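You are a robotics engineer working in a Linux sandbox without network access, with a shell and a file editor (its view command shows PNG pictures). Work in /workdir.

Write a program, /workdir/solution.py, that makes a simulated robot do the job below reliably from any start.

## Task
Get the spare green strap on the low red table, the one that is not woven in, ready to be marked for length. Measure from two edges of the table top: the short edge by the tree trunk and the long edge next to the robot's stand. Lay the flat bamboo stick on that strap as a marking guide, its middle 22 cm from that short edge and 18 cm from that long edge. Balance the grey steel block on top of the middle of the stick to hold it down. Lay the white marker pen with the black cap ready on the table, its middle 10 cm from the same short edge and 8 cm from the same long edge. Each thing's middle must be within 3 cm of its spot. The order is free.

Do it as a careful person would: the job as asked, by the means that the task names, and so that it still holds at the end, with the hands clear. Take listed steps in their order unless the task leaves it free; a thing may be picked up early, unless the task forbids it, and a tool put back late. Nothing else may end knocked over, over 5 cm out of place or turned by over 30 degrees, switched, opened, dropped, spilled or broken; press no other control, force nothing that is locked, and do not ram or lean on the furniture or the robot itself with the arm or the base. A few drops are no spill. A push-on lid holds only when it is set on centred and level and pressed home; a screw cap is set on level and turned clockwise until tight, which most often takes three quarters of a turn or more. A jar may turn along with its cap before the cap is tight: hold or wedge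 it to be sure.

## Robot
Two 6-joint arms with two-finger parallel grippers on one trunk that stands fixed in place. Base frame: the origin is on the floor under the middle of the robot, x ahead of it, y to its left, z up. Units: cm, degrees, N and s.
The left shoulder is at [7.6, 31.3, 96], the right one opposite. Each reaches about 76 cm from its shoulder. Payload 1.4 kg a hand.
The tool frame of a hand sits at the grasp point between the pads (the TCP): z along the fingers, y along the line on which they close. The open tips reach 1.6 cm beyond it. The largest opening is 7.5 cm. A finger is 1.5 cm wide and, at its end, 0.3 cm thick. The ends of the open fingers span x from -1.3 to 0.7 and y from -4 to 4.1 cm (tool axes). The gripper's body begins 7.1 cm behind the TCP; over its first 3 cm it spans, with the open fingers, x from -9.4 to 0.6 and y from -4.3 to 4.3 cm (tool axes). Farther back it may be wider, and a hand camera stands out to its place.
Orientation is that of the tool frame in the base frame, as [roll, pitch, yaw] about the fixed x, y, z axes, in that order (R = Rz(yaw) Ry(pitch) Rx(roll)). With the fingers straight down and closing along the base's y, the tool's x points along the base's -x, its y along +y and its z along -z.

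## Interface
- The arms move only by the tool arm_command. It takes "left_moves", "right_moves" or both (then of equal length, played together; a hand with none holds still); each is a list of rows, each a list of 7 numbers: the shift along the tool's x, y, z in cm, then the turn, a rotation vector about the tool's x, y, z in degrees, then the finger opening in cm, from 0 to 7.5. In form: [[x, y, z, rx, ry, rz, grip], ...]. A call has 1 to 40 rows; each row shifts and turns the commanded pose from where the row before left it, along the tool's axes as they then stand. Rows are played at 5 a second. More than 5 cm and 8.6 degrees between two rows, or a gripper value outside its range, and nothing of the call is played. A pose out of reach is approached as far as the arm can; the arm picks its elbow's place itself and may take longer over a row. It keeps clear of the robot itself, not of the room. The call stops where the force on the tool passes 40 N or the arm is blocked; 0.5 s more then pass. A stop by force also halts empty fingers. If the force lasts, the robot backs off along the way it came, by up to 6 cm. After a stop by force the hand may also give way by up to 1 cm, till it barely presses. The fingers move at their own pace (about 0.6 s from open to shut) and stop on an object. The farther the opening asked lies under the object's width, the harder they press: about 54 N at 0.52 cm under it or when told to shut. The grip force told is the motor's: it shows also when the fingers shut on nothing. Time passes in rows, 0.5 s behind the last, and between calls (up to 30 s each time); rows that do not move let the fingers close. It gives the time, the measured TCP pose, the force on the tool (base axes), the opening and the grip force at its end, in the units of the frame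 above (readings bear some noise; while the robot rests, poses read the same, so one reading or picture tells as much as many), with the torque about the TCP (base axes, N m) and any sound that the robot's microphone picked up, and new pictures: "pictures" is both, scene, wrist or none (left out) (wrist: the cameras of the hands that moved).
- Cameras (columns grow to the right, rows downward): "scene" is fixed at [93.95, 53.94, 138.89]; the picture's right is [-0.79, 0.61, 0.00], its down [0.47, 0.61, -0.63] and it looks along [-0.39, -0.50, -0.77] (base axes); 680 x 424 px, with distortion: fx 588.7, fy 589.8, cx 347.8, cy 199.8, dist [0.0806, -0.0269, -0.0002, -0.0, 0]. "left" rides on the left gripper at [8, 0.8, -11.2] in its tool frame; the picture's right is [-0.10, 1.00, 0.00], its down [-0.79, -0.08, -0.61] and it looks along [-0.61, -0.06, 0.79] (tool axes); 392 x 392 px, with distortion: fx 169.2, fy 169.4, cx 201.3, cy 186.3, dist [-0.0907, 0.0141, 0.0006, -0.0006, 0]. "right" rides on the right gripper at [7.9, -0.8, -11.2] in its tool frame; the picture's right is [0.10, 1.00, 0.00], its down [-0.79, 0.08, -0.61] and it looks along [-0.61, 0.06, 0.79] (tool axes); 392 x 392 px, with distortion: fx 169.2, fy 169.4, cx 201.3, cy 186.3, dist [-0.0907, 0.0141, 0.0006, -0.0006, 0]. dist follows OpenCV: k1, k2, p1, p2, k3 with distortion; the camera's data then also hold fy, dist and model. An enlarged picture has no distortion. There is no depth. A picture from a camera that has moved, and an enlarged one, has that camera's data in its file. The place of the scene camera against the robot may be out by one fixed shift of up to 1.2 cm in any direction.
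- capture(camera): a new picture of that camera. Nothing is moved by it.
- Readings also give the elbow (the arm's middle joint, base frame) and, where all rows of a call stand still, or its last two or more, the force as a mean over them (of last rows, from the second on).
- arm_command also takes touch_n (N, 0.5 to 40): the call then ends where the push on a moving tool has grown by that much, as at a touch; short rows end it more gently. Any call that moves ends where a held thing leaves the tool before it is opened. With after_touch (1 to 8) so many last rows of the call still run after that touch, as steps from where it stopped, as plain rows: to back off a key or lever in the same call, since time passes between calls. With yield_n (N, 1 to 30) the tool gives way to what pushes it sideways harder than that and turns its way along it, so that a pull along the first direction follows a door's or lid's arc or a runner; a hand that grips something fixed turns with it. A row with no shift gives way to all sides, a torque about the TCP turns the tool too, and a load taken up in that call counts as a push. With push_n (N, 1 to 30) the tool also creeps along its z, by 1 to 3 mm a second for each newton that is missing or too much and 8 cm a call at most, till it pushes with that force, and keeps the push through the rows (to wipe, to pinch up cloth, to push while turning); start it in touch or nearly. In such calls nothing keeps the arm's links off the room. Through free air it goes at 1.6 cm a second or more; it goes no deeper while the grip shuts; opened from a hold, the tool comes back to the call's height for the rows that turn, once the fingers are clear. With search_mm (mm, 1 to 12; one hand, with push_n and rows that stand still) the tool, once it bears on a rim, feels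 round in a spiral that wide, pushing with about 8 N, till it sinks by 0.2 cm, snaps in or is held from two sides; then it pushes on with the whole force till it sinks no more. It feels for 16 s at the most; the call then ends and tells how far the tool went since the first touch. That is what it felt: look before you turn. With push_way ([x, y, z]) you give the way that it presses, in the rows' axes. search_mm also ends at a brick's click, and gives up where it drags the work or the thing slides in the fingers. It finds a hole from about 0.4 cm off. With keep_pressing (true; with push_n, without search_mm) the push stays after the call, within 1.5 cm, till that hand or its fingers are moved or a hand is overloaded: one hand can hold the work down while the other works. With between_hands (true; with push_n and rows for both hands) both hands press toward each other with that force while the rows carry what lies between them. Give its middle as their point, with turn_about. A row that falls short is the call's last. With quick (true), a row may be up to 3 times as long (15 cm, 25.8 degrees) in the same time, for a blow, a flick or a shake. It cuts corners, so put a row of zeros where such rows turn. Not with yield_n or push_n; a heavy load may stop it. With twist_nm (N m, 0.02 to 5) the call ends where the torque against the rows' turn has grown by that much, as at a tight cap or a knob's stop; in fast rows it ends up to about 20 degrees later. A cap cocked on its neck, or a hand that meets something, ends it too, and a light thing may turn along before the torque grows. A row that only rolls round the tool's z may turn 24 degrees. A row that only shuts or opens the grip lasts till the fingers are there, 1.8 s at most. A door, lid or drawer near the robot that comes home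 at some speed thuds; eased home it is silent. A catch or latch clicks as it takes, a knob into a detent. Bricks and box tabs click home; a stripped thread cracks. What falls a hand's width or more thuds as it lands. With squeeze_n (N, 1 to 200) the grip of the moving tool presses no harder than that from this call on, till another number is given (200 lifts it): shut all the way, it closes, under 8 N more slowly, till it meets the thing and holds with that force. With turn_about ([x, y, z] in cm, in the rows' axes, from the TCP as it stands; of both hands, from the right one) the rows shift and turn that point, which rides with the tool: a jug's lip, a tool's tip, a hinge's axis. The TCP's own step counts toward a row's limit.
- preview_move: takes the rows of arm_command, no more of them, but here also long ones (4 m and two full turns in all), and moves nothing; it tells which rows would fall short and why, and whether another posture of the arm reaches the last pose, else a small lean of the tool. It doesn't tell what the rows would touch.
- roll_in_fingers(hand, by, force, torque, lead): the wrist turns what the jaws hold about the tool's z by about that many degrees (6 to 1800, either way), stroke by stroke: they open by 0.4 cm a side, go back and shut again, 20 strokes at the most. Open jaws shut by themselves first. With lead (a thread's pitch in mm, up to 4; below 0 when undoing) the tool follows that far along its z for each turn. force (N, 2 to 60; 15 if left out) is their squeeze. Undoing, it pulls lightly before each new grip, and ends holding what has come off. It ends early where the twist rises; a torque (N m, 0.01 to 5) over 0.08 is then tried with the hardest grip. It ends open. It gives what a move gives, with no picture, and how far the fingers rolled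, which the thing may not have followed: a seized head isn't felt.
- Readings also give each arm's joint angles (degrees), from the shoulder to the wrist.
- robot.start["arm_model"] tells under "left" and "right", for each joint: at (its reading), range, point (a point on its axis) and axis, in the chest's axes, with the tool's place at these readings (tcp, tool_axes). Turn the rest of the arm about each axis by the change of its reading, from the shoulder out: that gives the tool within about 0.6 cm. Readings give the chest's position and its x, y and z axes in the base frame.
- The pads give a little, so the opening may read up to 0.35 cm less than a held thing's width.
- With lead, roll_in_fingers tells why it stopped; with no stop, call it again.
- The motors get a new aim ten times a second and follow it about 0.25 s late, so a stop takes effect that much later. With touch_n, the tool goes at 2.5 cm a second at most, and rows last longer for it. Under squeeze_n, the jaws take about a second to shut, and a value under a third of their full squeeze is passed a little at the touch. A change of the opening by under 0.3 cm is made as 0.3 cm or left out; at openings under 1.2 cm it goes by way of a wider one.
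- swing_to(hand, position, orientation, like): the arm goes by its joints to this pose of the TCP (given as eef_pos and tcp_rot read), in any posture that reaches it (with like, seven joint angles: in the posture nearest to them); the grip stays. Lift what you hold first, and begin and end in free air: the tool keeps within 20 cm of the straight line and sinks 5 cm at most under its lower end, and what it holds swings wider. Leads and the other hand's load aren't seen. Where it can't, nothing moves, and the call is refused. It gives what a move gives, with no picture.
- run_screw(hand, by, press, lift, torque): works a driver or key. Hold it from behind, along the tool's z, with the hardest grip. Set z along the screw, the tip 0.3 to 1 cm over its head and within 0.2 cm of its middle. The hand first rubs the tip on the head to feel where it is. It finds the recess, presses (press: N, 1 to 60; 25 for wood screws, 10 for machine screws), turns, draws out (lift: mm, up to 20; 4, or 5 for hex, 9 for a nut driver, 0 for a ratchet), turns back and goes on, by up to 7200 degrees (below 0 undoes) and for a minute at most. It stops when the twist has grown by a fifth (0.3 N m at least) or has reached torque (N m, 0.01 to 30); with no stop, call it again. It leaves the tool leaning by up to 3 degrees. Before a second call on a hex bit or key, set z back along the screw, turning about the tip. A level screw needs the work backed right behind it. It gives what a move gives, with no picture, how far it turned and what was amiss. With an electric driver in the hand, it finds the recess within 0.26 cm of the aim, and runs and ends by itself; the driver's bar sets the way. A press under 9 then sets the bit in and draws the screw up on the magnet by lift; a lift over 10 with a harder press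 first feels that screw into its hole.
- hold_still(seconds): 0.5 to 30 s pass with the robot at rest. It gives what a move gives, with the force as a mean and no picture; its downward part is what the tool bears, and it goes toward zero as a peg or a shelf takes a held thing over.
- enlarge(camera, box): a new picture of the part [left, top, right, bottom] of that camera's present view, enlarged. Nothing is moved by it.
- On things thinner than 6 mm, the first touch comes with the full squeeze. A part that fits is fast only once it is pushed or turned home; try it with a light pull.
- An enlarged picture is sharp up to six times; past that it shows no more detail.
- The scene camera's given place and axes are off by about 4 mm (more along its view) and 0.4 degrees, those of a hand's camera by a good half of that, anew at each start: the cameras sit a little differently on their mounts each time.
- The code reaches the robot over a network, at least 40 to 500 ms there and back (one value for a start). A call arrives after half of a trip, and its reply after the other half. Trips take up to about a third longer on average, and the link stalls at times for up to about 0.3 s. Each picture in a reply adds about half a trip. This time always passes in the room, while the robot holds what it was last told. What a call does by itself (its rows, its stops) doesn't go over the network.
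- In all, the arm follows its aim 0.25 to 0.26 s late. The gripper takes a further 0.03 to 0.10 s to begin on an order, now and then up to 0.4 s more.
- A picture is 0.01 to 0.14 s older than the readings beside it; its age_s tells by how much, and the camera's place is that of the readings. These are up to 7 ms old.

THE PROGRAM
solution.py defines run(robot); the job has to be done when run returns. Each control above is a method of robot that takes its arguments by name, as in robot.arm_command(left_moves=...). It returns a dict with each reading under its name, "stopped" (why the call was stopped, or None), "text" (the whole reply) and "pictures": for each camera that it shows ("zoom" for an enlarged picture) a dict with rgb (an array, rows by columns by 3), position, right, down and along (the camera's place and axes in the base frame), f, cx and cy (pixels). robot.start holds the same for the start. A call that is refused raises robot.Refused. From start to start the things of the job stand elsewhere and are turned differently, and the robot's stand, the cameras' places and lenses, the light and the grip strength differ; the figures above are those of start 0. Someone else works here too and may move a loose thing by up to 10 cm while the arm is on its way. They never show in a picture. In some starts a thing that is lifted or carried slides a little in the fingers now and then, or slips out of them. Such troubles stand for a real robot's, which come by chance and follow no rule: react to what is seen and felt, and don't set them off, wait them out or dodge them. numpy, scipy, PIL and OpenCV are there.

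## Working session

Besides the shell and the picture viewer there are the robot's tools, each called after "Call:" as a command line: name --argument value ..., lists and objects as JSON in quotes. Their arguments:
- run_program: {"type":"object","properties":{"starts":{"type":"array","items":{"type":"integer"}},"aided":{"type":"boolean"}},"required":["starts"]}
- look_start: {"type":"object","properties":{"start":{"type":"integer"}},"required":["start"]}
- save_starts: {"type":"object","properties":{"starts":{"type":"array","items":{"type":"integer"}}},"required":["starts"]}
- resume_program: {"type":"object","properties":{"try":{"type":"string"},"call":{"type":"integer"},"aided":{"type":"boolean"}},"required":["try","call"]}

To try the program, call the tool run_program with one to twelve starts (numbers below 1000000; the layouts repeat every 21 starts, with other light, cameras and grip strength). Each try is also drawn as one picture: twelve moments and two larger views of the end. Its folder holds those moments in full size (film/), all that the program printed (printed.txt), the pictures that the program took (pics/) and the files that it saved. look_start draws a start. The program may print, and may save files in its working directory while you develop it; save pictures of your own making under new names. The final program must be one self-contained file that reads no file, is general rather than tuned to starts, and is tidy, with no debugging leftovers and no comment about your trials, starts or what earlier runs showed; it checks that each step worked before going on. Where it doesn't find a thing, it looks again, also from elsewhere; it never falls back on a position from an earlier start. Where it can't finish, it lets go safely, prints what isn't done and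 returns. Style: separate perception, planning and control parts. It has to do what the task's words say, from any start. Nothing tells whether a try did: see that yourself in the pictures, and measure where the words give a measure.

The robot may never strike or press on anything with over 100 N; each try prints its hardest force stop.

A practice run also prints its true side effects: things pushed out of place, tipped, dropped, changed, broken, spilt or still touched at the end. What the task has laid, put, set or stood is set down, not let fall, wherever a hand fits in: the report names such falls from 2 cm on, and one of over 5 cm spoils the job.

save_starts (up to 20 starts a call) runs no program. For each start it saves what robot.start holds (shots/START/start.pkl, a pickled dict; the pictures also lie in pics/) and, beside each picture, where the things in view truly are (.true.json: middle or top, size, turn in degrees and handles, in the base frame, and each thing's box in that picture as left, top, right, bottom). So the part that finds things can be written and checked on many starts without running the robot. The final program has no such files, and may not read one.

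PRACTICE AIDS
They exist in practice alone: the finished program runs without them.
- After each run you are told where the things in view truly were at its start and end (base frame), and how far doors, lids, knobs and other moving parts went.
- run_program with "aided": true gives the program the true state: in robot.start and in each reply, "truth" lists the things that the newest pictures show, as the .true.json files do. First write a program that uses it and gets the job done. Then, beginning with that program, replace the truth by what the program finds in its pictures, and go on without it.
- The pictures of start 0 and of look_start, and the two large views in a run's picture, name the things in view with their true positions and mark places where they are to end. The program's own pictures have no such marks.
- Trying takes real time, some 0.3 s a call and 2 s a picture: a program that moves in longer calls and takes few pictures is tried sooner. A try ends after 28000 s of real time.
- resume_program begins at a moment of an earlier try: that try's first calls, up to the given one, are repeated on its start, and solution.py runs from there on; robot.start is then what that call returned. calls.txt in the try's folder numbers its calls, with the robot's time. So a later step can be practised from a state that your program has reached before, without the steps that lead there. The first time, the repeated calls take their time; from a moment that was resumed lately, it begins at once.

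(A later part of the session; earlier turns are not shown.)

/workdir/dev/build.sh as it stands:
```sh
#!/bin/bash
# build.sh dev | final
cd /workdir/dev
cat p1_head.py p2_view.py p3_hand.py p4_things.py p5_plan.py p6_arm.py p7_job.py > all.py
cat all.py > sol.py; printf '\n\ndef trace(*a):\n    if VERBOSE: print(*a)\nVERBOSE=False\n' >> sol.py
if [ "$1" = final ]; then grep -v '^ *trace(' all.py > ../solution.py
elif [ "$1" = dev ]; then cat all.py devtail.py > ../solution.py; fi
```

```bash
cd /workdir/dev && cat p5_plan.py p7_job.py
```

```text
# ------------------------------------------------------------------ planning
#
# A stance is a pose of the tool as (x, y, z, heading, tilt, lean): fingers down and closing across
# the heading, then tilted toward the heading, then leaned to its left.

YAW_AXIS = {"left": np.array([6.0, 30.0]), "right": np.array([6.0, -30.0])}
SHOULDER = np.array([2.0, 96.0])                # out from the yaw axis, and its height
ARM_LENGTH, WRIST_LINK, ROLL_RANGE = 51.6, 7.4, 108.0
WRIST_IN_TOOL = np.array([-4.4, 0.0, -16.63])
FINGERS_DOWN = np.diag([-1.0, 1.0, -1.0])
UP = np.array([0, 0, 1.0, 0, 0, 0])

TIP_HEIGHT = {"stick": 0.0, "block": 0.6, "pen": 0.3}       # of the fingertips over a thing's foot
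OPENING = {"stick": 5.0, "block": 7.0, "pen": 4.6}
OFFSETS = {"stick": np.arange(-6.0, 6.1, 1.5), "block": np.array([-1.5, 0.0, 1.5]), "pen": np.arange(-4.5, 4.6, 1.5)}
OFFSET_COST = {"stick": 0.025, "block": 0.8, "pen": 0.06}
LEANS = {"stick": (0.0,), "block": (0.0, -8.0, 8.0), "pen": (0.0, -7.0, 7.0, -14.0, 14.0)}
TILTS = np.arange(0.0, 41.0, 5.0)
MOST_TILT = {"stick": 40.0, "block": 30.0, "pen": 40.0}     # a heavy thing held out flat overtaxes the wrist
STRAP_COST = {"stick": 1.5, "block": 0.3, "pen": 1.0}       # of a finger that comes down on a strap
RELAY_COST = 4.0
CARRY_HEIGHT = {"stick": 4.0, "block": 3.0, "pen": 3.0}     # the long stick has to clear straps that curl up


def stance_turns(stances):
    angles = stances[..., [3, 5, 4]] * [1, 1, -1]
    turns = Rotation.from_euler("ZXY", angles.reshape(-1, 3), degrees=True).as_matrix()
    return turns.reshape(stances.shape[:-1] + (3, 3)) @ FINGERS_DOWN


def stance_pose(stance):
    return pose(stance_turns(stance), stance[:3])


def pose_stance(tool):
    heading, lean, tilt = Rotation.from_matrix(tool[:3, :3] @ FINGERS_DOWN).as_euler("ZXY", degrees=True)
    return np.r_[tool[:3, 3], heading, -tilt, lean]


def posture(table, hand, stances):
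    """The cm left till the arm is stretched, and the wrist's roll."""
    axes = table[:3, :3] @ stance_turns(stances)
    wrist = apply(table, stances[..., :3]) + axes @ WRIST_IN_TOOL
    out = wrist[..., :2] - YAW_AXIS[hand]
    radius = np.linalg.norm(out, axis=-1)
    outward, upward = np.einsum("...i,...ij->...j", out / radius[..., None], axes[..., :2, :]), axes[..., 2, :]
    pitch = np.arctan2(outward[..., 2], -upward[..., 2])
    span = np.hypot(radius - WRIST_LINK * np.sin(pitch) - SHOULDER[0], wrist[..., 2] + WRIST_LINK * np.cos(pitch) - SHOULDER[1])
    hinge = outward * np.cos(pitch)[..., None] + upward * np.sin(pitch)[..., None]
    return ARM_LENGTH - span, np.degrees(np.arctan2(hinge[..., 1], -hinge[..., 0]))


def spare_reach(table, hand, stances):
    """The cm left till the arm is stretched; below 0 also where the wrist cannot roll so far."""
    spare, roll = posture(table, hand, stances)
    return np.where(np.abs(roll) < ROLL_RANGE, spare, -1.0)


def level(yaw):
    """The change of stance that is a level step of 1 cm."""
    return np.r_[direction(yaw), 0, 0, 0, 0]


def arm_bearing(table, hand, stance):
    """The bearing from the shoulder to the wrist."""
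    return bearing(apply(stance_pose(stance), WRIST_IN_TOOL) - apply(np.linalg.inv(table), at_height(YAW_AXIS[hand], 0.0)))


def within_reach(table, hand, stance):
    """The stance, drawn in toward the shoulder as far as the arm needs."""
    lack = max(0.1 - posture(table, hand, stance)[0], 0.0)
    return stance - 1.25 * lack * level(arm_bearing(table, hand, stance))


def grip_stances(name, xy, foot, heading, offset, tilt, lean):
    """The stances that pinch a thing at an offset along the heading from its middle (all broadcast)."""
    heading, offset, tilt, lean = np.broadcast_arrays(heading, offset, tilt, lean)
    h, t, l = np.radians([heading, tilt, lean])
    ahead, left = offset - 0.7 * np.sin(t), -0.7 * np.sin(l)
    z = foot + TIP_HEIGHT[name] + 1.6 * np.cos(t) + 0.5 * np.sin(t) + np.abs(np.sin(l)) * SIZE[name][1] / 2
    parts = (xy[..., 0] + ahead * np.cos(h) - left * np.sin(h), xy[..., 1] + ahead * np.sin(h) + left * np.cos(h), z)
    return np.stack(np.broadcast_arrays(*parts, wrap(heading), tilt, lean), axis=-1)


@dataclass(frozen=True)
class Grip:
    heading: float
    offset: float
    tilt: float
    lean: float

    def stance(self, thing):
        """The stance for this grip on the thing, turned with it if it lies a little differently."""
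        heading = self.heading + wrap(thing.yaw - self.heading, 180)
        return grip_stances(thing.name, thing.xy, thing.foot, heading, self.offset, self.tilt, self.lean)


@dataclass(frozen=True)
class Move:
    """One hand takes a thing with one grip and sets it down, as goal, with the same offset and tilt."""
    hand: str
    thing: Thing
    take: Grip
    goal: Thing
    give: Grip
    cost: float


class Planner:
    """Chooses hands, grips and places, from the table's frame and what lies on it.

    errors tell by how much each hand truly lies off its reading; failed are moves not to be repeated as they were."""

    def __init__(self, table, straps, errors, failed):
        self.table, self.straps, self.errors, self.failed = table, straps, errors, failed

    def grip_costs(self, hand, places, obstacles, leans):
        """Over (place, offset, tilt): the cost of the best grip, with its heading and lean."""
        name = places[0].name
        xy = np.array([place.xy for place in places]).reshape(-1, 1, 1, 1, 1, 2)
        foot, yaw = (np.array([getattr(place, key) for place in places]).reshape(-1, 1, 1, 1, 1) for key in ("foot", "yaw"))
        stances = grip_stances(name, xy, foot, yaw + np.array([[0.0], [180.0]]), OFFSETS[name][:, None, None, None],
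                               TILTS[:, None, None], np.array(leans))
        spare = spare_reach(self.table, hand, stances - self.errors[hand])
        cost = 0.2 * np.maximum(4.5 - spare, 0) ** 2 + 3.0 * np.maximum(1.5 - spare, 0) ** 2 + 0.012 * stances[..., 5] ** 2
        cost = np.where(spare > -0.9, cost, np.inf)
        ahead = np.moveaxis(direction(stances[..., 3]), 0, -1)
        for side in (-1, 1):
            for out in (SIZE[name][1] / 2 + 0.5, OPENING[name] / 2):
                finger = stances[..., :2] + side * out * ahead[..., ::-1] * [-1, 1]
                cost = cost + STRAP_COST[name] * Plan.at(self.straps, finger)
                for other in obstacles:
                    cost = cost + 1.5 * np.maximum(1.8 - other.distance(finger), 0) ** 2
        behind = stances[..., :2] - 12 * ahead
        cost = cost + 0.05 * np.maximum(np.abs(behind[..., 1]) - TOP[1] / 2, 0)
        for other in obstacles:
            cost = cost + 0.3 * np.maximum(stances[..., 4] - 30, 0) * (other.distance(behind) < 4) * (other.top > 1.5)
        cost = cost.reshape(cost.shape[:3] + (-1,))
        choice = np.argmin(cost, axis=-1)[..., None]
        chosen = np.take_along_axis(stances.reshape(cost.shape + (6,)), choice[..., None], axis=-2)[..., 0, :]
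        return cost.min(axis=-1), chosen[..., 3], chosen[..., 5]

    @staticmethod
    def style_costs(goal):
        """Over (offset, tilt): how awkward the grip is.  Stacking needs a good view, which a tool held out flat lacks."""
        offsets = OFFSETS[goal.name][:, None]
        cost = OFFSET_COST[goal.name] * offsets ** 2 + 0.002 * (TILTS - 20) ** 2 + 8.0 * (TILTS > MOST_TILT[goal.name])
        return cost + (goal.foot > 0.05) * (0.08 * offsets ** 2 + 0.025 * np.maximum(TILTS - 25, 0) ** 2)

    def repeat_costs(self, hand, thing):
        """Over (offset, tilt): the cost of gripping the thing much as in a move that failed there."""
        tried = [move.take for move in self.failed if move.hand == hand and move.thing.name == thing.name
                 and np.linalg.norm(move.thing.xy - thing.xy) < 2.0]
        return sum(0.5 + 1.5 * (np.abs(OFFSETS[thing.name] - grip.offset) < 2)[:, None] * (np.abs(TILTS - grip.tilt) < 8)
                   for grip in tried)

    def best_move(self, thing, goals, goal_costs, obstacles):
        """The cheapest single move of the thing to one of the goals, or None."""
        moves = []
        for hand in HANDS:
            take, take_heading, lean = self.grip_costs(hand, [thing], obstacles, LEANS[thing.name])
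            give, give_heading, _ = self.grip_costs(hand, goals, obstacles, (0.0,))
            cost = take + give + self.style_costs(goals[0]) + self.repeat_costs(hand, thing) + np.reshape(goal_costs, (-1, 1, 1))
            k, i, j = np.unravel_index(np.argmin(cost), cost.shape)
            if np.isfinite(cost[k, i, j]):
                offset, tilt = OFFSETS[thing.name][i], TILTS[j]
                moves.append(Move(hand, thing, Grip(take_heading[0, i, j], offset, tilt, lean[0, i, j]),
                                  goals[k], Grip(give_heading[k, i, j], offset, tilt, 0.0), cost[k, i, j]))
        return min(moves, key=lambda move: move.cost, default=None)

    def onward_costs(self, places, goals, goal_costs, obstacles):
        """For each place, the cost of the cheapest single move from there to one of the goals."""
        costs = []
        for hand in HANDS:
            take = self.grip_costs(hand, places, obstacles, (0.0,))[0]
            give = self.grip_costs(hand, goals, obstacles, (0.0,))[0] + np.reshape(goal_costs, (-1, 1, 1))
            costs.append((take + give.min(axis=0) + self.style_costs(goals[0])).min(axis=(1, 2)))
        return np.min(costs, axis=0)

    def free_places(self, thing, obstacles):
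        """Places to rest a thing for a while, well inside the edges and clear of the rest, with their costs."""
        places, costs, near_straps = [], [], cv2.dilate(self.straps, np.ones((13, 13), np.uint8))
        for x in np.arange(-16.0, 8.0, 2.0):
            for y in np.arange(-26.0, 27.0, 2.0):
                for yaw in np.arange(-75.0, 91.0, 15.0):
                    place = Thing(thing.name, np.array([x, y]), yaw)
                    rim = place.rim()
                    edge = inside_table(rim).min()
                    gap = min([other.distance(rim).min() for other in obstacles], default=9.0)
                    if edge > 1.5 and gap > 2.0:
                        places.append(place)
                        costs.append(5 * Plan.at(self.straps, rim).mean() + Plan.at(near_straps, rim).max()
                                     + 0.4 * max(4 - edge, 0) + 0.5 * max(4.5 - gap, 0)
                                     + 0.02 * np.linalg.norm(place.xy - thing.xy))
        best = np.argsort(costs)[:700]
        return [places[k] for k in best], np.array(costs)[best]

    def relay(self, thing, goals, goal_costs, obstacles, keep_clear=()):
        """A move to a resting place from which the thing can go on well to one of the goals."""
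        places, costs = self.free_places(thing, [*obstacles, *keep_clear])
        if not places:
            return None
        onward = np.minimum(self.onward_costs(places, goals, goal_costs, obstacles), 30.0)
        return self.best_move(thing, places, costs + onward + RELAY_COST, obstacles)

    def bring(self, thing, goals, goal_costs, obstacles, keep_clear=()):
        """The first move of the cheaper way to a goal: straight there, or by a resting place."""
        direct = self.best_move(thing, goals, goal_costs, obstacles)
        if direct is not None and direct.cost < RELAY_COST + min(goal_costs):
            return direct
        moves = [direct, self.relay(thing, goals, goal_costs, obstacles, keep_clear)]
        return min((move for move in moves if move), key=lambda move: move.cost, default=None)


@dataclass(frozen=True)
class Load:
    """A thing in a hand, as it was when the tool stood at the stance."""
    thing: Thing
    stance: np.ndarray

    def at(self, stance):
        turned = stance[3] - self.stance[3]
        xy = stance[:2] + turn([0, 0, turned])[:2, :2] @ (self.thing.xy - self.stance[:2])
        return Thing(self.thing.name, xy, self.thing.yaw + turned, self.thing.foot + stance[2] - self.stance[2])

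    @staticmethod
    def pinched(thing, stance, play):
        """The load of a tool at the stance; the fingers hold it within play of their middle."""
        left = direction(stance[3] + 90)
        off = (thing.xy - stance[:2]) @ left
        return Load(replace(thing, xy=thing.xy - left * (off - np.clip(off, -play, play))), stance)

    def stance_for(self, goal, heading):
        """The stance, with about this heading, that holds the thing at the goal."""
        heading += wrap(goal.yaw - self.thing.yaw - heading + self.stance[3], 180)
        stance = np.r_[self.stance[:3], heading, self.stance[4], 0.0]
        there = self.at(stance)
        return stance + np.r_[goal.xy - there.xy, goal.foot - there.foot, 0, 0, 0]


def carry_route(table, hand, load, start, end, obstacles):
    """Stances from above the start to above the end: low, over the table, round what is high if they can."""
    aside = level(bearing(end - start) + 90)
    count = int(max(np.linalg.norm((end - start)[:2]) / 6.0, abs(end[3] - start[3]) / 20.0)) + 1
    shares, ways = np.linspace(0, 1, 3 * count + 1)[:, None], (0, 0.35, 0.65, 1)
    routes = []
    for swerve in (0.0, -3.0, 3.0, -6.0, 6.0, -9.0, 9.0):
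        for turns in (ways, (0, 1, 1, 1), (0, 0, 0, 1)):
            route = start + shares * (end - start) + np.interp(shares, ways, (0, swerve, swerve, 0)) * aside
            route[:, 3] = start[3] + np.interp(shares[:, 0], ways, turns) * (end[3] - start[3])
            carried = [load.at(stance) for stance in route]
            foot = max([CARRY_HEIGHT[load.thing.name]] + [other.top + 1.8 for other in obstacles for thing in carried
                                                          if other.distance(thing.rim()).min() < 1.5])
            route[:, 2] = load.stance[2] + foot - load.thing.foot
            edge = min(4.0, min(inside_table(thing.xy) for thing in carried))
            short = np.maximum(1.0 - spare_reach(table, hand, route), 0).max()
            routes.append((foot - 0.7 * edge + 2 * short + 0.03 * abs(swerve) + 0.1 * (turns != ways), route[::3]))
    return min(routes, key=lambda entry: entry[0])[1]


def on_the_way(thing, goal):
    """The places that a thing sweeps over on the straight way to its goal."""
    return [Thing(thing.name, thing.xy + share * (goal.xy - thing.xy), thing.yaw + share * wrap(goal.yaw - thing.yaw, 180))
            for share in (0.25, 0.5, 0.75, 1.0)]


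def stick_goal(strap):
    """Along the spare strap and on it, as near to the stick's spot as the strap passes."""
    off = strap.xy - STICK_SPOT
    return Thing("stick", STICK_SPOT + off * min(1.0, 2.2 / max(np.linalg.norm(off), 1e-6)), strap.yaw, strap.top)


def block_goal(stick, strap):
    """On the stick's middle, a little toward the narrow strap that bears them both."""
    left = np.clip(-0.4 * strap.local(stick.xy)[1], -0.25, 0.25)
    return Thing("block", stick.xy + left * direction(strap.yaw + 90), stick.yaw, stick.top)


def on_stick(place):
    return place.name == "block" and place.foot > SIZE["stick"][2] / 2


def undone(layout, strict):
    """The things that do not yet lie as they should.  strict asks for a margin that is worth a second go."""
    stick, block, goal = layout.stick, layout.block, stick_goal(layout.strap)
    weighted = lies_on(block, stick)
    fussy = strict and not weighted
    laid = (np.linalg.norm(stick.xy - STICK_SPOT) < 2.6 and abs(wrap(stick.yaw - goal.yaw, 180)) < (6 if fussy else 15)
            and np.all(np.abs(goal.local(stick.xy)) < ((1.8, 0.85) if fussy else (2.4, 1.2))))
    balanced = laid and weighted and np.all(np.abs(stick.local(block.xy)) < (2.3, 1.1))
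    ready = np.linalg.norm(layout.pen.xy - PEN_SPOT) < (1.7 if strict else 2.5)
    return [name for name, done in (("stick", laid), ("block", balanced), ("pen", ready)) if not done]


def next_move(planner, layout, name):
    """The next move toward getting the named thing in place, or None where none is possible."""
    stick, block, pen = layout.others()
    pen_goals = [Thing("pen", PEN_SPOT, yaw) for yaw in np.arange(0.0, 180.0, 10.0)]
    pen_costs = np.array([0.6 * max(4.0 - inside_table(goal.rim()).min(), 0) for goal in pen_goals])
    laid = stick_goal(layout.strap) if name == "stick" else stick
    block_goals = [block_goal(laid, layout.strap)]
    if name == "stick":
        if block.gap(laid) < 2.5 or block.gap(stick) < 0.5:
            return planner.relay(block, block_goals, [0.0], [stick, pen], keep_clear=on_the_way(stick, laid))
        if pen.gap(laid) < 2.5 or pen.gap(stick) < 0.3:
            return planner.relay(pen, pen_goals, pen_costs, [stick, block], keep_clear=[laid])
        return planner.bring(stick, [laid], [0.0], [block, pen])
    if name == "block":
        if pen.gap(block_goals[0]) < 2.0:
            return planner.relay(pen, pen_goals, pen_costs, [stick, block], keep_clear=block_goals)
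        return planner.bring(block, block_goals, [0.0], [pen], keep_clear=[stick])
    return planner.bring(pen, pen_goals, pen_costs, [stick, block])


# ------------------------------------------------------------------ the job

PARKED = {"left": (30.0, 35.0, 78.0), "right": (30.0, -35.0, 78.0)}         # in the base frame
LOOKOUTS = [{"left": (-15, 19, 23, 0, 10, 0), "right": (-15, -15, 23, 0, 10, 0)},
            {"left": (-12, 24, 18, -30, 10, 0), "right": (-12, -22, 18, 30, 10, 0)},
            {"left": (-19, 8, 26, 15, 0, 0), "right": (-19, -20, 26, 0, 0, 0)}]
WEIGHT = {"stick": 0.0, "block": 9.2, "pen": 0.0}
SQUEEZE = {"stick": 30.0, "block": 200.0, "pen": 30.0}
HELD_WIDTH = {"stick": (1.3, 2.6), "block": (3.4, 4.5), "pen": (1.2, 2.3)}
CARRY_SPEED = {"stick": 2.0, "block": 1.4, "pen": 2.0}
STRAP_CLEARANCE = 0.3       # the stick is taken and let go so much higher, as a touch drags the loose strap
TILL_TOUCH = -1.5           # a height that is not reached before a touch
MOST_MOVES, FUSSY_MOVES = 20, 10
TASKS = {"stick": "the bamboo stick does not lie at its spot on the spare strap",
         "block": "the steel block is not balanced on the stick", "pen": "the marker pen does not lie at its spot"}


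class Job:
    """Looks the table over, makes the move that is most needed, and so on till nothing is left to do."""

    def __init__(self, robot):
        self.robot = robot
        self.arms = {hand: Arm(robot, hand) for hand in HANDS}
        self.table = self.layout = self.load = None
        self.close_views, self.failed = [], []
        self.undone = list(TASKS)

    def work(self):
        self.locate_table()
        for count in range(MOST_MOVES + 1):
            try:
                self.survey()
                self.undone = undone(self.layout, strict=count < FUSSY_MOVES)
                trace("layout", self.layout, self.undone)
                if not self.undone or count == MOST_MOVES:
                    return
                self.perform(self.choose_move())
            except (Interrupted, self.robot.Refused) as reason:
                print(f"Looking again: {reason}")
                trace("interrupted", reason)

    def locate_table(self):
        table, quality = find_table(self.robot.start["pictures"]["scene"])
        for _ in range(2):
            if quality < LEAST_FIT:
                for arm in self.arms.values():
                    self.park(arm)
                table, quality = find_table(self.robot.capture(camera="scene")["pictures"]["scene"])
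        if quality < LEAST_FIT / 2:
            raise Stuck("the red table is not to be seen")
        self.table = table
        for arm in self.arms.values():
            arm.refer_to(table)

    def park(self, arm):
        arm.go(np.r_[apply(np.linalg.inv(arm.table), PARKED[arm.hand]), 0.0, 10.0, 0.0])

    def survey(self):
        """Look the table over with both hands' cameras, from further lookouts if something is not seen."""
        views, self.close_views, found = self.close_views, [], "table"
        for lookouts in LOOKOUTS:
            for arm in sorted(self.arms.values(), key=lambda arm: abs(arm.stance[1])):
                arm.go(np.array(lookouts[arm.hand], float), opening=WIDE_OPEN)
                arm.restate_aim()
            views += [view for view, located in (arm.look() for arm in self.arms.values()) if located]
            found = read_layout(views, self.layout) if views else found
            if isinstance(found, Layout):
                self.layout = found
                return
        raise Stuck(f"the {found} is not to be seen")

    def choose_move(self):
        planner = Planner(self.table, self.layout.straps, {hand: arm.error for hand, arm in self.arms.items()}, self.failed)
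        for name in self.undone:
            if name != "block" or "stick" not in self.undone:
                move = next_move(planner, self.layout, name)
                trace("move", move)
                if move:
                    return move
        raise Stuck("what is left to move is out of reach")

    def perform(self, move):
        arm = self.arms[move.hand]
        for other in self.arms.values():
            if other is not arm:
                self.park(other)
        try:
            self.take(arm, move)
            origin = self.load
            self.carry(arm, move.goal, move.give.heading)
            if not self.set_down(arm, move.goal, move.give.heading):
                self.carry(arm, origin.thing, origin.stance[3])
                self.set_down(arm, origin.thing, origin.stance[3])
                raise Interrupted("the stick is not where it was")
        except Interrupted:
            self.failed.append(move)
            raise
        finally:
            self.let_go(arm)

    def look(self, arm):
        things = self.layout.others(self.load.thing.name) + [self.load.at(arm.stance)] if self.load else self.layout.others()
        return arm.look(self.layout.landmarks, things)

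    def take(self, arm, move):
        """Come down on the thing, looking at it twice on the way, and pinch it."""
        thing, name = move.thing, move.thing.name
        stance = move.take.stance(thing)
        arm.go(stance + 13.0 * UP, stance + 5.5 * UP)
        for height, speed in ((SIZE[name][2] + 1.2, 1.2), (0.9, 0.6)):
            view, located = self.look(arm)
            thing = find_again(view, thing)
            if thing is None:
                self.close_views = [view] if located else []
                raise Interrupted(f"the {name} is not where it was")
            stance = move.take.stance(thing)
            arm.approach(stance + height * UP, OPENING[name], speed)
        arm.approach(stance + (STRAP_CLEARANCE if name == "stick" and thing.foot > 0.05 else 0.0) * UP, speed=0.25)
        trace("truth", "before grip", thing)
        if arm.stance[2] > stance[2] + 1.2:
            raise Interrupted(f"the fingers did not get down beside the {name}")
        if not arm.pinch(SQUEEZE[name], HELD_WIDTH[name]):
            raise Interrupted(f"the fingers did not shut on the {name}")
        self.load = Load.pinched(replace(thing, yaw=arm.stance[3]), arm.stance, play=0.0)
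        trace("truth", "gripped", self.load.at(arm.stance))

    def carry(self, arm, goal, heading):
        """Lift the load and bring it over the goal."""
        arm.bear(WEIGHT[goal.name])
        start = np.r_[arm.stance[:4], self.load.stance[4:]]
        route = carry_route(self.table, arm.hand, self.load, start, self.load.stance_for(goal, heading),
                            self.layout.others(goal.name))
        arm.rise(max(route[0][2] - start[2] - 1.0, 0.0))
        for stance in route:
            arm.go(stance, speed=CARRY_SPEED[goal.name])

    def sight(self, arm, goal):
        """See how the load sits in the fingers.  Gives the goal, which on the stick follows the stick as it is seen;
        None if the stick is not there."""
        view = self.look(arm)[0]
        self.load = Load.pinched(find_held(view, self.load.at(arm.stance)), arm.stance, play=0.5)
        if not on_stick(goal):
            return goal
        stick, quality = fit_thing(view.without([self.load.thing.corners(0.3)]), self.layout.stick, WELL_KNOWN)
        trace("support", stick, quality)
        return block_goal(stick, self.layout.strap) if quality > GOOD_FIT else None

    def set_down(self, arm, goal, heading):
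        """Lower the load onto the goal, looking twice on the way, and let go; False if the stick is not there for it.

        What is stacked is lifted and lowered again, with an allowance, if it is seen to stand off the middle."""
        stacked, allowance = goal.foot > 0.05, 0.0
        for tries_left in (2, 1, 0):
            for slack, least in ((0.0, 1.1), (0.9, STRAP_CLEARANCE if goal.name == "stick" else TILL_TOUCH)):
                seen = self.sight(arm, goal)
                if seen is None:
                    return False
                stance = self.load.stance_for(seen.shifted(0.0, allowance), heading)
                arm.line_up(stance, slack)
                arm.lower(stance, least, slack=0.15 if stacked else 0.6)
            if goal.name != "stick":
                arm.relax()
            trace("truth", "down", self.load.at(arm.stance), seen)
            seen = self.sight(arm, goal) if stacked and tries_left else None
            miss = seen.local(self.load.thing.xy)[1] if seen else 0.0
            trace("miss", miss)
            if abs(miss) < 0.33:
                break
            allowance -= 0.6 * np.clip(miss, -0.6, 0.6)
            arm.bear(WEIGHT[goal.name])
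            arm.rise(2.0)
        self.load = None
        arm.release(1.7)
        trace("truth", "opened")
        return True

    def let_go(self, arm):
        """Set down what is still held, right where it is, open the fingers and rise."""
        load, self.load = self.load, None
        try:
            if load and arm.held_width:
                arm.lower(arm.stance - load.at(arm.stance).foot * UP, TILL_TOUCH, slack=1.0)
                arm.relax()
        finally:
            if arm.opening == 0.0:
                arm.release(0.7)
            arm.rise(2.0)
            arm.shift(9.0 * UP, speed=2.5)
            trace("truth", "risen")


def run(robot):
    job = Job(robot)
    try:
        job.work()
    except (Stuck, Interrupted, robot.Refused) as reason:
        print(f"Stopped: {reason}")
    for name in job.undone:
        print(f"Not done: {TASKS[name]}.")
    if not job.undone:
        print("Done: the stick lies on the spare strap, the block is balanced on it and the pen lies ready.")
```

```bash
cd /workdir/dev && cat p6_arm.py; cat t_table.py t_sc.py t_replay.py lib.py ed.py; ls /workdir /workdir/runs | head -80
```

```text
# ------------------------------------------------------------------ control

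STIFFNESS = (80.0, 74.0, 1.0, 80.0, 10.0, 10.0, 10.0)        # of the joints, N m a radian
WIDE_OPEN = 7.5


class Interrupted(Exception):
    """A step did not go as planned; the table has to be looked at anew."""


class Stuck(Exception):
    """The job cannot go on."""


def read_pose(reply, hand):
    return pose(Rotation.from_euler("xyz", reply[hand + "_tcp_rot"], degrees=True).as_matrix(), reply[hand + "_eef_pos"])


class Arm:
    """One arm, steered in true stances over the table.

    The motors are told aim plus boost, where boost makes up for the sag under a load.
    The reading trails the aim.  error is the truth less the reading, as last seen by the hand's camera."""

    def __init__(self, robot, hand):
        self.robot, self.hand = robot, hand
        self.reply = robot.start
        self.mount = np.linalg.inv(read_pose(robot.start, hand)) @ camera_pose(robot.start["pictures"][hand])
        self.table = np.eye(4)
        self.aim = self.reading
        self.boost, self.error = np.zeros(6), np.zeros(6)
        self.weight = self.held_width = 0.0
        self.opening = WIDE_OPEN
        self.located = self.astray = False

    def refer_to(self, table):
        self.aim = pose_stance(np.linalg.inv(table) @ self.table @ stance_pose(self.aim))
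        self.table = table

    @property
    def reading(self):
        return pose_stance(np.linalg.inv(self.table) @ read_pose(self.reply, self.hand))

    @property
    def stance(self):
        return self.reading + self.error

    @property
    def lag(self):
        return self.reading - self.aim

    @property
    def width(self):
        return self.reply[self.hand + "_grip_width"]

    def needed_boost(self):
        """The change of aim that bends each joint's spring just enough to bear the weight in the hand."""
        start = self.robot.start
        model = start["arm_model"][self.hand]
        tool = read_pose(self.reply, self.hand)
        link, bends = pose(np.array(start["chest axes"]).T, start["chest position"]), []
        for axis, point, at, angle, stiffness in zip(model["axis"], model["point"], model["at"],
                                                     self.reply[self.hand + "_joint angles"], STIFFNESS):
            axis, point = link[:3, :3] @ axis, apply(link, point)
            torque = self.weight * np.cross(axis, tool[:3, 3] - point)[2] / 100
            bends.append((np.r_[0, 0, 0, axis * np.degrees(torque / stiffness)], point))
            link = nudged(link, np.r_[0, 0, 0, axis * (angle - at)], point)
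        for bend, point in reversed(bends):
            tool = nudged(tool, bend, point)
        return pose_stance(np.linalg.inv(self.table) @ tool) - self.reading

    def send(self, aims, opening=None, speed=3.0, rest=0, **options):
        """Lead the aim through these stances, starting and ending gently; speed is in cm a row."""
        boost = self.needed_boost()
        knots = np.array([self.aim + self.boost, *(within_reach(self.table, self.hand, aim + boost) for aim in aims)])
        self.aim, self.boost = knots[-1] - boost, boost
        self.opening = self.opening if opening is None else opening
        rows = [[*step, float(self.opening)] for step in tool_steps(knots, speed) + [[0.0] * 6] * rest]
        for first in range(0, len(rows), 40):
            self.reply = self.robot.arm_command(**{self.hand + "_moves": rows[first:first + 40]}, **options)
            short = any("out of reach" in key for key in self.reply)
            trace("send", self, short)
            slipped = self.width < 0.6 * self.held_width
            if slipped or self.reply["stopped"]:
                self.aim, self.boost, self.weight, self.astray = self.reading, np.zeros(6), 0.0, True
                self.held_width *= not slipped
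                raise Interrupted("the load has slipped out of the fingers" if slipped else self.reply["stopped"])
            if short:
                self.aim, self.astray = self.reading if np.linalg.norm(self.lag[:3]) > 1.6 else self.aim, True
                return

    def go(self, *stances, opening=None, speed=3.0):
        """Travel through true stances, as near as the soft joints come unaided."""
        self.send([stance - self.error for stance in stances], opening, speed)

    def restate_aim(self):
        """After a call that ended early the motors' aim is not known exactly: set it anew, in free air."""
        if self.astray:
            self.astray = False
            tool = self.table @ stance_pose(self.aim)
            self.reply = self.robot.swing_to(
                hand=self.hand, position=tool[:3, 3].tolist(), like=list(self.reply[self.hand + "_joint angles"]),
                orientation=Rotation.from_matrix(tool[:3, :3]).as_euler("xyz", degrees=True).tolist())
            trace("send", self, "RESTATED")

    def shift(self, change, opening=None, speed=1.5):
        self.send([self.aim + change], opening, speed)

    def approach(self, stance, opening=None, speed=1.5):
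        """Move the aim by what the tool lacks of the stance, which makes up for friction."""
        self.shift(stance - self.stance, opening, speed)

    def line_up(self, stance, slack):
        """Get over the stance.  The tool ends by coming down, so friction holds the joints as it will further on."""
        for tries in range(3):
            lack = stance - self.stance
            if np.linalg.norm(lack[:2]) < (0.5 if tries else slack):
                return
            self.send([self.aim + lack + 3.5 * UP, self.aim + lack + 1.8 * UP], speed=1.5)

    def lower(self, stance, least, slack):
        """Sink till the tool is only least over the stance, or falls behind its aim, as it does on a touch.

        On the way the tool is drawn in line with the stance, and sinks more slowly while it is off by over slack.
        That is done by swinging the arm round, as reaching in or out would make the tool bob."""
        left, swing = level(stance[3] + 90), level(arm_bearing(self.table, self.hand, stance) + 90)
        sideways = swing * (swing @ left) / max((swing @ left) ** 2, 0.25)
        height, free_lag = self.stance[2] - stance[2], self.lag[2]
        for _ in range(30):
            if height < least or self.lag[2] > min(free_lag + 0.2, 1.1 + 0.06 * self.weight):
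                return
            off = (stance - self.stance) @ left if height > 0.15 else 0.0
            step = min(0.33 if abs(off) < slack else 0.15, height - least + 0.1)
            self.shift(np.clip(off, -0.6, 0.6) * sideways - step * UP)
            before, height = height, self.stance[2] - stance[2]
            if height > 0.2 or height < before - step / 2:
                free_lag = self.lag[2]

    def relax(self):
        """Hand the weight over to what lies below and let the joints' springs go slack."""
        self.weight = 0.0
        self.send([self.reading], speed=1.2)

    def bear(self, weight):
        self.weight = weight
        self.send([self.aim], speed=1.2)

    def rise(self, height, speed=1.5):
        """Go straight up after coming down.  The aim first crosses the band in which friction holds the joints."""
        lag = self.lag
        across = self.aim + 2 * lag * min(1.0, 1.2 / (np.linalg.norm(lag[:3]) + 1e-6)) * (lag[2] > 0)
        self.send([across, across + height * UP], speed=speed)

    def pinch(self, squeeze, widths):
        """Shut the fingers; False if they hold nothing of such a width."""
        self.send([self.aim], 0.0, rest=6, squeeze_n=squeeze)
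        if widths[0] < self.width < widths[1]:
            self.held_width = self.width
        return self.held_width > 0

    def release(self, clearance):
        """Open the fingers by so much on each side."""
        self.held_width = 0.0
        self.send([self.aim], min(max(self.width, 2.0) + 2 * clearance, WIDE_OPEN), rest=4)

    def look(self, landmarks=None, things=()):
        """The hand camera's view of the table top, and whether the camera could be located in it.

        Where it could, the error is renewed.  The things are those that may hide the landmarks."""
        view = View(self.robot.capture(camera=self.hand)["pictures"][self.hand])
        read = pose_stance(np.linalg.inv(self.table) @ view.pose @ np.linalg.inv(self.mount))
        tool = stance_pose(read + self.error)
        view.pose = tool @ self.mount
        view = view.without([apply(tool, part) for part in hand_parts(self.width)])
        spread = np.array([0.8, 0.8, 0.6, 2.0, 2.0, 2.0] if self.located else [1.3, 1.3, 1.3, 3.5, 3.5, 3.5])
        camera, quality = settle_view(view.without([thing.corners(0.2) for thing in things]), landmarks, tool[:3, 3], spread)
        if quality > LEAST_FIT:
            view.pose, self.located = camera, True
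            self.error = pose_stance(camera @ np.linalg.inv(self.mount)) - read
        trace("look", self, quality, view)
        return view.over_table(), quality > LEAST_FIT


def tool_steps(knots, speed):
    """Shifts and turns, each in the tool's axes, that lead smoothly through the stances."""
    legs = np.diff(knots, axis=0)
    length = np.r_[0, np.cumsum(np.maximum(np.linalg.norm(legs[:, :3], axis=1) / speed,
                                           np.abs(legs[:, 3:]).sum(axis=1) / min(2.4 * speed, 7.5)) + 1e-6)]
    count = int(np.ceil(length[-1])) + (2 if length[-1] > 1 else 0)
    pace = np.cumsum(np.minimum(np.minimum(np.arange(1, count + 1), np.arange(count, 0, -1)), 2))
    stances = np.array([np.interp(np.r_[0, pace] * length[-1] / pace[-1], length, part) for part in knots.T]).T
    steps = [np.linalg.inv(stance_pose(before)) @ stance_pose(after) for before, after in zip(stances, stances[1:])]
    return [[*step[:3, 3].tolist(), *turn_vector(step[:3, :3]).tolist()] for step in steps]
from lib import *; import sol, time
E=[]
for s in range(40):
    d,T=load(s); t0=time.time()
    F,q=sol.find_table(d['pictures']['scene']); t=T['red table top']
    e=F[:3,3]-t['top']; ray=np.array(t['top'])-d['pictures']['scene']['position']; ray/=np.linalg.norm(ray)
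    E.append([*e,e@ray,sol.bearing(F[:2,0])-(t['yaw']-90),q])
    print(s,np.array(E[-1]),round(time.time()-t0,1))
print(np.mean(E,0),np.std(E,0))
import sys,json
from lib import *
P='../runs/019_start118/pics/'
d=json.load(open(P+'000_scene.json')); d['rgb']=cv2.imread(P+'000_scene.png')[:,:,::-1].copy()
F,q=sol.find_table(d); print(F[:3,3],q, d['position'])
v=sol.View(d); im=v.rgb[:,:,::-1].copy()
T=sol.pose(sol.turn([0,0,-2]),[55,-15,52])
for G,c in ((F,(255,255,0)),(T,(0,255,255))):
    cam=np.linalg.inv(G)@v.pose
    for p in v.project(sol.table_edges(cam[:3,3]).points,cam): cv2.circle(im,tuple(np.rint(p).astype(int)),0,c,-1)
r=cv2.cvtColor((v.colour['red']*255).astype(np.uint8),cv2.COLOR_GRAY2BGR)
cv2.imwrite('w.png',cv2.resize(np.hstack([im[80:,60:600],r[80:,60:600]]),None,fx=1.5,fy=1.5))
import sys,json,glob
from lib import *
sol.VERBOSE=True
run=sys.argv[1]; P=f'../runs/{run}/pics/'
def pic(n):
    d=json.load(open(P+n+'.json')); d['rgb']=cv2.imread(P+n+'.png')[:,:,::-1].copy(); return d
F,q=sol.find_table(pic('000_scene')); print('table',F[:3,3],sol.bearing(F[:2,0]),q)
st=load(0)[0]
def look(n,err=np.zeros(6),located=False):
    hand=n.split('_')[1]; mount=np.linalg.inv(read(st,hand))@sol.camera_pose(st['pictures'][hand])
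    view=sol.View(pic(n)); rd=sol.pose_stance(np.linalg.inv(F)@view.pose@np.linalg.inv(mount))
    tool=sol.stance_pose(rd+err); view.pose=tool@mount
    view=view.without([sol.apply(tool,p) for p in sol.hand_parts(7.5)])
    spread=np.array([0.8,0.8,0.6,2,2,2] if located else [1.3,1.3,1.3,3.5,3.5,3.5])
    cam,q=sol.settle_view(view,None,tool[:3,3],spread); view.pose=cam
    e=sol.pose_stance(cam@np.linalg.inv(mount))-rd; print(n,'q',round(q,2),e)
    return view.over_table(),e
if __name__=='__main__':
    E={'left':np.zeros(6),'right':np.zeros(6)}; ims=[]
    for k,pair in enumerate(sys.argv[2:]):
        V=[]
        for n in pair.split(','):
            v,E[n.split('_')[1]]=look(n,E[n.split('_')[1]],k>0); V.append(v)
        L=sol.read_layout(V,None); print(L if isinstance(L,str) else L.others())
        ims+=[draw(v,sol.table_edges(v.eye),[] if isinstance(L,str) else L.others()) for v in V]
    cv2.imwrite('w.png',grid(ims,4))
import pickle, json, numpy as np, cv2
np.set_printoptions(precision=2,suppress=True,linewidth=200)
def load(s):
    d=pickle.load(open(f'/workdir/shots/{s}/start.pkl','rb'))
    T={}
    for c in ['left','right','scene']:
        for t in json.load(open(f'/workdir/shots/{s}/pics/000_{c}.true.json'))['things']: T[t['name']]=t
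    return d,T
def proj(p,X):
    R=np.array([p['right'],p['down'],p['along']]); c=(X-p['position'])@R.T
    x=c[...,0]/c[...,2]; y=c[...,1]/c[...,2]
    k=p.get('dist',np.zeros(5)); r2=x*x+y*y; g=1+k[0]*r2+k[1]*r2*r2
    xd=x*g+2*k[2]*x*y+k[3]*(r2+2*x*x); yd=y*g+k[2]*(r2+2*y*y)+2*k[3]*x*y
    return np.stack([p['f']*xd+p['cx'],p.get('fy',p['f'])*yd+p['cy']],-1)
def grid(ims,n):
    while len(ims)%n: ims=ims+[np.zeros_like(ims[0])]
    return np.vstack([np.hstack(ims[i:i+n]) for i in range(0,len(ims),n)])
import sol
from scipy.spatial.transform import Rotation
def read(r,h): return sol.pose(Rotation.from_euler('xyz',r[h+'_tcp_rot'],degrees=True).as_matrix(),r[h+'_eef_pos'])
NAMES={'stick':'bamboo packing stick','block':'steel weight','pen':'marker pen'}
def truth_things(T,F):
    Fi=np.linalg.inv(F); out={}
    for k,n in NAMES.items():
        if n in T:
            t=T[n]; out[k]=sol.Thing(k,sol.apply(Fi,t['centre'])[:2],t['yaw']-sol.bearing(F[:2,0]))
    return out
def handview(r,h,F):
    v=sol.View(r['pictures'][h]); Fi=np.linalg.inv(F); v.pose=Fi@v.pose; tool=Fi@read(r,h)
    for part in sol.hand_parts(r[h+'_grip_width']): v.hide(sol.apply(tool,part))
    return v,tool
def draw(v,edges,extra=()):
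    im=v.rgb[:,:,::-1].copy(); im[v.clear==0]=im[v.clear==0]*0.7+np.array([70,0,0])
    for p in v.project(edges.points):
        if abs(p).max()<1e4: cv2.circle(im,tuple(np.rint(p).astype(int)),0,(255,255,0),-1)
    for t in extra:
        P=v.project(t.corners()[[1,3,7,5]]); cv2.polylines(im,[np.rint(P*8).astype(np.int32)],True,(255,0,0),1,cv2.LINE_AA,3)
    return im
def logged(run):
    L=pickle.load(open(f'/workdir/runs/{run}/log.pkl','rb')); V={}
    for e in L:
        if e[0]=='look':
            v=sol.View.__new__(sol.View); v.__dict__.update(e[3]); v.colour=sol.colour_classes(v.rgb); v.stance=e[4]; v.hand=e[1]; V[e[2]]=v
    return L,V
def TH(n,x,y,yaw,f=0.): return sol.Thing(n,np.array([x,y],float),yaw,f)
def show(v,things,box=None,k=2):
    im=cv2.resize(v.rgb[:,:,::-1],None,fx=k,fy=k,interpolation=cv2.INTER_CUBIC); m=cv2.resize(v.clear,None,fx=k,fy=k,interpolation=0)
    im[m==0]=im[m==0]*0.7+np.array([70,0,0])
    for t in things:
        for p in v.project(sol.thing_edges(t,v.eye).moved(t.frame).points):
            if abs(p).max()<1e4: cv2.circle(im,tuple(np.rint((p+.5)*k-.5).astype(int)),1,(255,255,0) if t.name!='block' else (255,0,0),-1)
    return im if box is None else im[box[1]*k:box[3]*k,box[0]*k:box[2]*k]
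def ortho(v,z=0.1,box=(-24,24,-2,24),res=0.05):
    g=np.stack(np.meshgrid(np.arange(box[0],box[1],res),np.arange(box[3],box[2],-res)),-1)
    return cv2.remap(v.rgb[:,:,::-1],v.project(sol.at_height(g,z)).astype(np.float32),None,cv2.INTER_CUBIC)
def edit(fn, *pairs):
    s=open(fn).read()
    for a,b in pairs:
        assert s.count(a)==1,(fn,a,s.count(a))
        s=s.replace(a,b)
    open(fn,'w').write(s)
def between(fn,a,b,new):
    s=open(fn).read(); i=s.index(a); j=s.index(b,i); open(fn,'w').write(s[:i]+new+s[j:])
/workdir:
dev
pics
runs
shots
solution.py
start0

/workdir/runs:
003_start1
004_start1
005_start1
006_start14
006_start29
006_start3
007_start2
008_start0
008_start2
009_start1
009_start13
009_start14
009_start4
010_start13
010_start14
010_start25
011_start5
011_start6
011_start7
011_start8
012_start10
012_start7
012_start9
013_start53
013_start54
013_start57
013_start58
014_start16
014_start17
014_start20
014_start71
015_start11
015_start18
015_start19
016_start100
016_start101
016_start102
016_start103
016_start104
016_start105
017_start106
017_start107
017_start108
017_start109
017_start110
017_start122
018_start111
018_start112
018_start113
018_start114
018_start115
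019_start116
019_start117
019_start118
019_start119
019_start120
```

```bash
cd /workdir/dev && ./build.sh x && python3 t_sc.py; ls ../shots | wc -l
```

```text
[ 52.29 -18.03  48.54] 0.6252829331618089 [95.82, 5.66, 134.6]
40
```

View /workdir/dev/w.png

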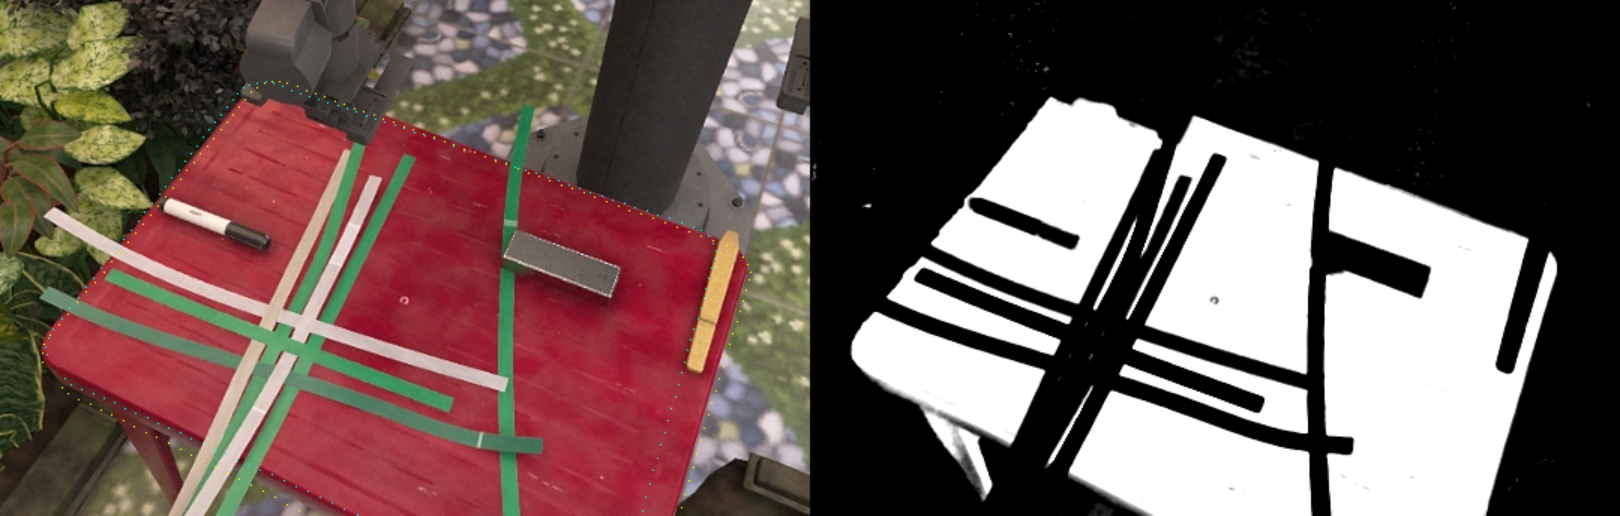

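Call:
save_starts --starts '[118,1021,1042,1063,1084,1105,1126,1147,1168,1189,1017,1038,1059,1080,1101,1024,1045,1066,1087,1108]'

```text
shots/118: start.pkl, pics/000_scene.true.json, pics/000_right.true.json, pics/000_left.true.json
shots/1021: start.pkl, pics/000_scene.true.json, pics/000_right.true.json, pics/000_left.true.json
shots/1042: start.pkl, pics/000_scene.true.json, pics/000_right.true.json, pics/000_left.true.json
shots/1063: start.pkl, pics/000_scene.true.json, pics/000_right.true.json, pics/000_left.true.json
shots/1084: start.pkl, pics/000_scene.true.json, pics/000_right.true.json, pics/000_left.true.json
shots/1105: start.pkl, pics/000_scene.true.json, pics/000_right.true.json, pics/000_left.true.json
shots/1126: start.pkl, pics/000_scene.true.json, pics/000_right.true.json, pics/000_left.true.json
shots/1147: start.pkl, pics/000_scene.true.json, pics/000_right.true.json, pics/000_left.true.json
shots/1168: start.pkl, pics/000_scene.true.json, pics/000_right.true.json, pics/000_left.true.json
shots/1189: start.pkl, pics/000_scene.true.json, pics/000_right.true.json, pics/000_left.true.json
shots/1017: start.pkl, pics/000_scene.true.json, pics/000_right.true.json, pics/000_left.true.json
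shots/1038: start.pkl, pics/000_scene.true.json, pics/000_right.true.json, pics/000_left.true.json
shots/1059: start.pkl, pics/000_scene.true.json, pics/000_right.true.json, pics/000_left.true.json
shots/1080: start.pkl, pics/000_scene.true.json, pics/000_right.true.json, pics/000_left.true.json
shots/1101: start.pkl, pics/000_scene.true.json, pics/000_right.true.json, pics/000_left.true.json
shots/1024: start.pkl, pics/000_scene.true.json, pics/000_right.true.json, pics/000_left.true.json
shots/1045: start.pkl, pics/000_scene.true.json, pics/000_right.true.json, pics/000_left.true.json
shots/1066: start.pkl, pics/000_scene.true.json, pics/000_right.true.json, pics/000_left.true.json
shots/1087: start.pkl, pics/000_scene.true.json, pics/000_right.true.json, pics/000_left.true.json
shots/1108: start.pkl, pics/000_scene.true.json, pics/000_right.true.json, pics/000_left.true.json
```

Call:
save_starts --starts '[2000,2001,2002,2003,2004,2005,2006,2007,2008,2009,2010,2011,2012,2013,2014,2015,2016,2017,2018,2019]'

```text
shots/2000: start.pkl, pics/000_scene.true.json, pics/000_right.true.json, pics/000_left.true.json
shots/2001: start.pkl, pics/000_scene.true.json, pics/000_right.true.json, pics/000_left.true.json
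shots/2002: start.pkl, pics/000_scene.true.json, pics/000_right.true.json, pics/000_left.true.json
shots/2003: start.pkl, pics/000_scene.true.json, pics/000_right.true.json, pics/000_left.true.json
shots/2004: start.pkl, pics/000_scene.true.json, pics/000_right.true.json, pics/000_left.true.json
shots/2005: start.pkl, pics/000_scene.true.json, pics/000_right.true.json, pics/000_left.true.json
shots/2006: start.pkl, pics/000_scene.true.json, pics/000_right.true.json, pics/000_left.true.json
shots/2007: start.pkl, pics/000_scene.true.json, pics/000_right.true.json, pics/000_left.true.json
shots/2008: start.pkl, pics/000_scene.true.json, pics/000_right.true.json, pics/000_left.true.json
shots/2009: start.pkl, pics/000_scene.true.json, pics/000_right.true.json, pics/000_left.true.json
shots/2010: start.pkl, pics/000_scene.true.json, pics/000_right.true.json, pics/000_left.true.json
shots/2011: start.pkl, pics/000_scene.true.json, pics/000_right.true.json, pics/000_left.true.json
shots/2012: start.pkl, pics/000_scene.true.json, pics/000_right.true.json, pics/000_left.true.json
shots/2013: start.pkl, pics/000_scene.true.json, pics/000_right.true.json, pics/000_left.true.json
shots/2014: start.pkl, pics/000_scene.true.json, pics/000_right.true.json, pics/000_left.true.json
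shots/2015: start.pkl, pics/000_scene.true.json, pics/000_right.true.json, pics/000_left.true.json
shots/2016: start.pkl, pics/000_scene.true.json, pics/000_right.true.json, pics/000_left.true.json
shots/2017: start.pkl, pics/000_scene.true.json, pics/000_right.true.json, pics/000_left.true.json
shots/2018: start.pkl, pics/000_scene.true.json, pics/000_right.true.json, pics/000_left.true.json
shots/2019: start.pkl, pics/000_scene.true.json, pics/000_right.true.json, pics/000_left.true.json
```

Call:
save_starts --starts '[2020,2021,2022,2023,2024,2025,2026,2027,2028,2029,2030,2031,2032,2033,2034,2035,2036,2037,2038,2039]'

```text
shots/2020: start.pkl, pics/000_scene.true.json, pics/000_right.true.json, pics/000_left.true.json
shots/2021: start.pkl, pics/000_scene.true.json, pics/000_right.true.json, pics/000_left.true.json
shots/2022: start.pkl, pics/000_scene.true.json, pics/000_right.true.json, pics/000_left.true.json
shots/2023: start.pkl, pics/000_scene.true.json, pics/000_right.true.json, pics/000_left.true.json
shots/2024: start.pkl, pics/000_scene.true.json, pics/000_right.true.json, pics/000_left.true.json
shots/2025: start.pkl, pics/000_scene.true.json, pics/000_right.true.json, pics/000_left.true.json
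shots/2026: start.pkl, pics/000_scene.true.json, pics/000_right.true.json, pics/000_left.true.json
shots/2027: start.pkl, pics/000_scene.true.json, pics/000_right.true.json, pics/000_left.true.json
shots/2028: start.pkl, pics/000_scene.true.json, pics/000_right.true.json, pics/000_left.true.json
shots/2029: start.pkl, pics/000_scene.true.json, pics/000_right.true.json, pics/000_left.true.json
shots/2030: start.pkl, pics/000_scene.true.json, pics/000_right.true.json, pics/000_left.true.json
shots/2031: start.pkl, pics/000_scene.true.json, pics/000_right.true.json, pics/000_left.true.json
shots/2032: start.pkl, pics/000_scene.true.json, pics/000_right.true.json, pics/000_left.true.json
shots/2033: start.pkl, pics/000_scene.true.json, pics/000_right.true.json, pics/000_left.true.json
shots/2034: start.pkl, pics/000_scene.true.json, pics/000_right.true.json, pics/000_left.true.json
shots/2035: start.pkl, pics/000_scene.true.json, pics/000_right.true.json, pics/000_left.true.json
shots/2036: start.pkl, pics/000_scene.true.json, pics/000_right.true.json, pics/000_left.true.json
shots/2037: start.pkl, pics/000_scene.true.json, pics/000_right.true.json, pics/000_left.true.json
shots/2038: start.pkl, pics/000_scene.true.json, pics/000_right.true.json, pics/000_left.true.json
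shots/2039: start.pkl, pics/000_scene.true.json, pics/000_right.true.json, pics/000_left.true.json
```

Call:
save_starts --starts '[2040,2041,2042,2043,2044,2045,2046,2047,2048,2049,2050,2051,2052,2053,2054,2055,2056,2057,2058,2059]'

```text
shots/2040: start.pkl, pics/000_scene.true.json, pics/000_right.true.json, pics/000_left.true.json
shots/2041: start.pkl, pics/000_scene.true.json, pics/000_right.true.json, pics/000_left.true.json
shots/2042: start.pkl, pics/000_scene.true.json, pics/000_right.true.json, pics/000_left.true.json
shots/2043: start.pkl, pics/000_scene.true.json, pics/000_right.true.json, pics/000_left.true.json
shots/2044: start.pkl, pics/000_scene.true.json, pics/000_right.true.json, pics/000_left.true.json
shots/2045: start.pkl, pics/000_scene.true.json, pics/000_right.true.json, pics/000_left.true.json
shots/2046: start.pkl, pics/000_scene.true.json, pics/000_right.true.json, pics/000_left.true.json
shots/2047: start.pkl, pics/000_scene.true.json, pics/000_right.true.json, pics/000_left.true.json
shots/2048: start.pkl, pics/000_scene.true.json, pics/000_right.true.json, pics/000_left.true.json
shots/2049: start.pkl, pics/000_scene.true.json, pics/000_right.true.json, pics/000_left.true.json
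shots/2050: start.pkl, pics/000_scene.true.json, pics/000_right.true.json, pics/000_left.true.json
shots/2051: start.pkl, pics/000_scene.true.json, pics/000_right.true.json, pics/000_left.true.json
shots/2052: start.pkl, pics/000_scene.true.json, pics/000_right.true.json, pics/000_left.true.json
shots/2053: start.pkl, pics/000_scene.true.json, pics/000_right.true.json, pics/000_left.true.json
shots/2054: start.pkl, pics/000_scene.true.json, pics/000_right.true.json, pics/000_left.true.json
shots/2055: start.pkl, pics/000_scene.true.json, pics/000_right.true.json, pics/000_left.true.json
shots/2056: start.pkl, pics/000_scene.true.json, pics/000_right.true.json, pics/000_left.true.json
shots/2057: start.pkl, pics/000_scene.true.json, pics/000_right.true.json, pics/000_left.true.json
shots/2058: start.pkl, pics/000_scene.true.json, pics/000_right.true.json, pics/000_left.true.json
shots/2059: start.pkl, pics/000_scene.true.json, pics/000_right.true.json, pics/000_left.true.json
```

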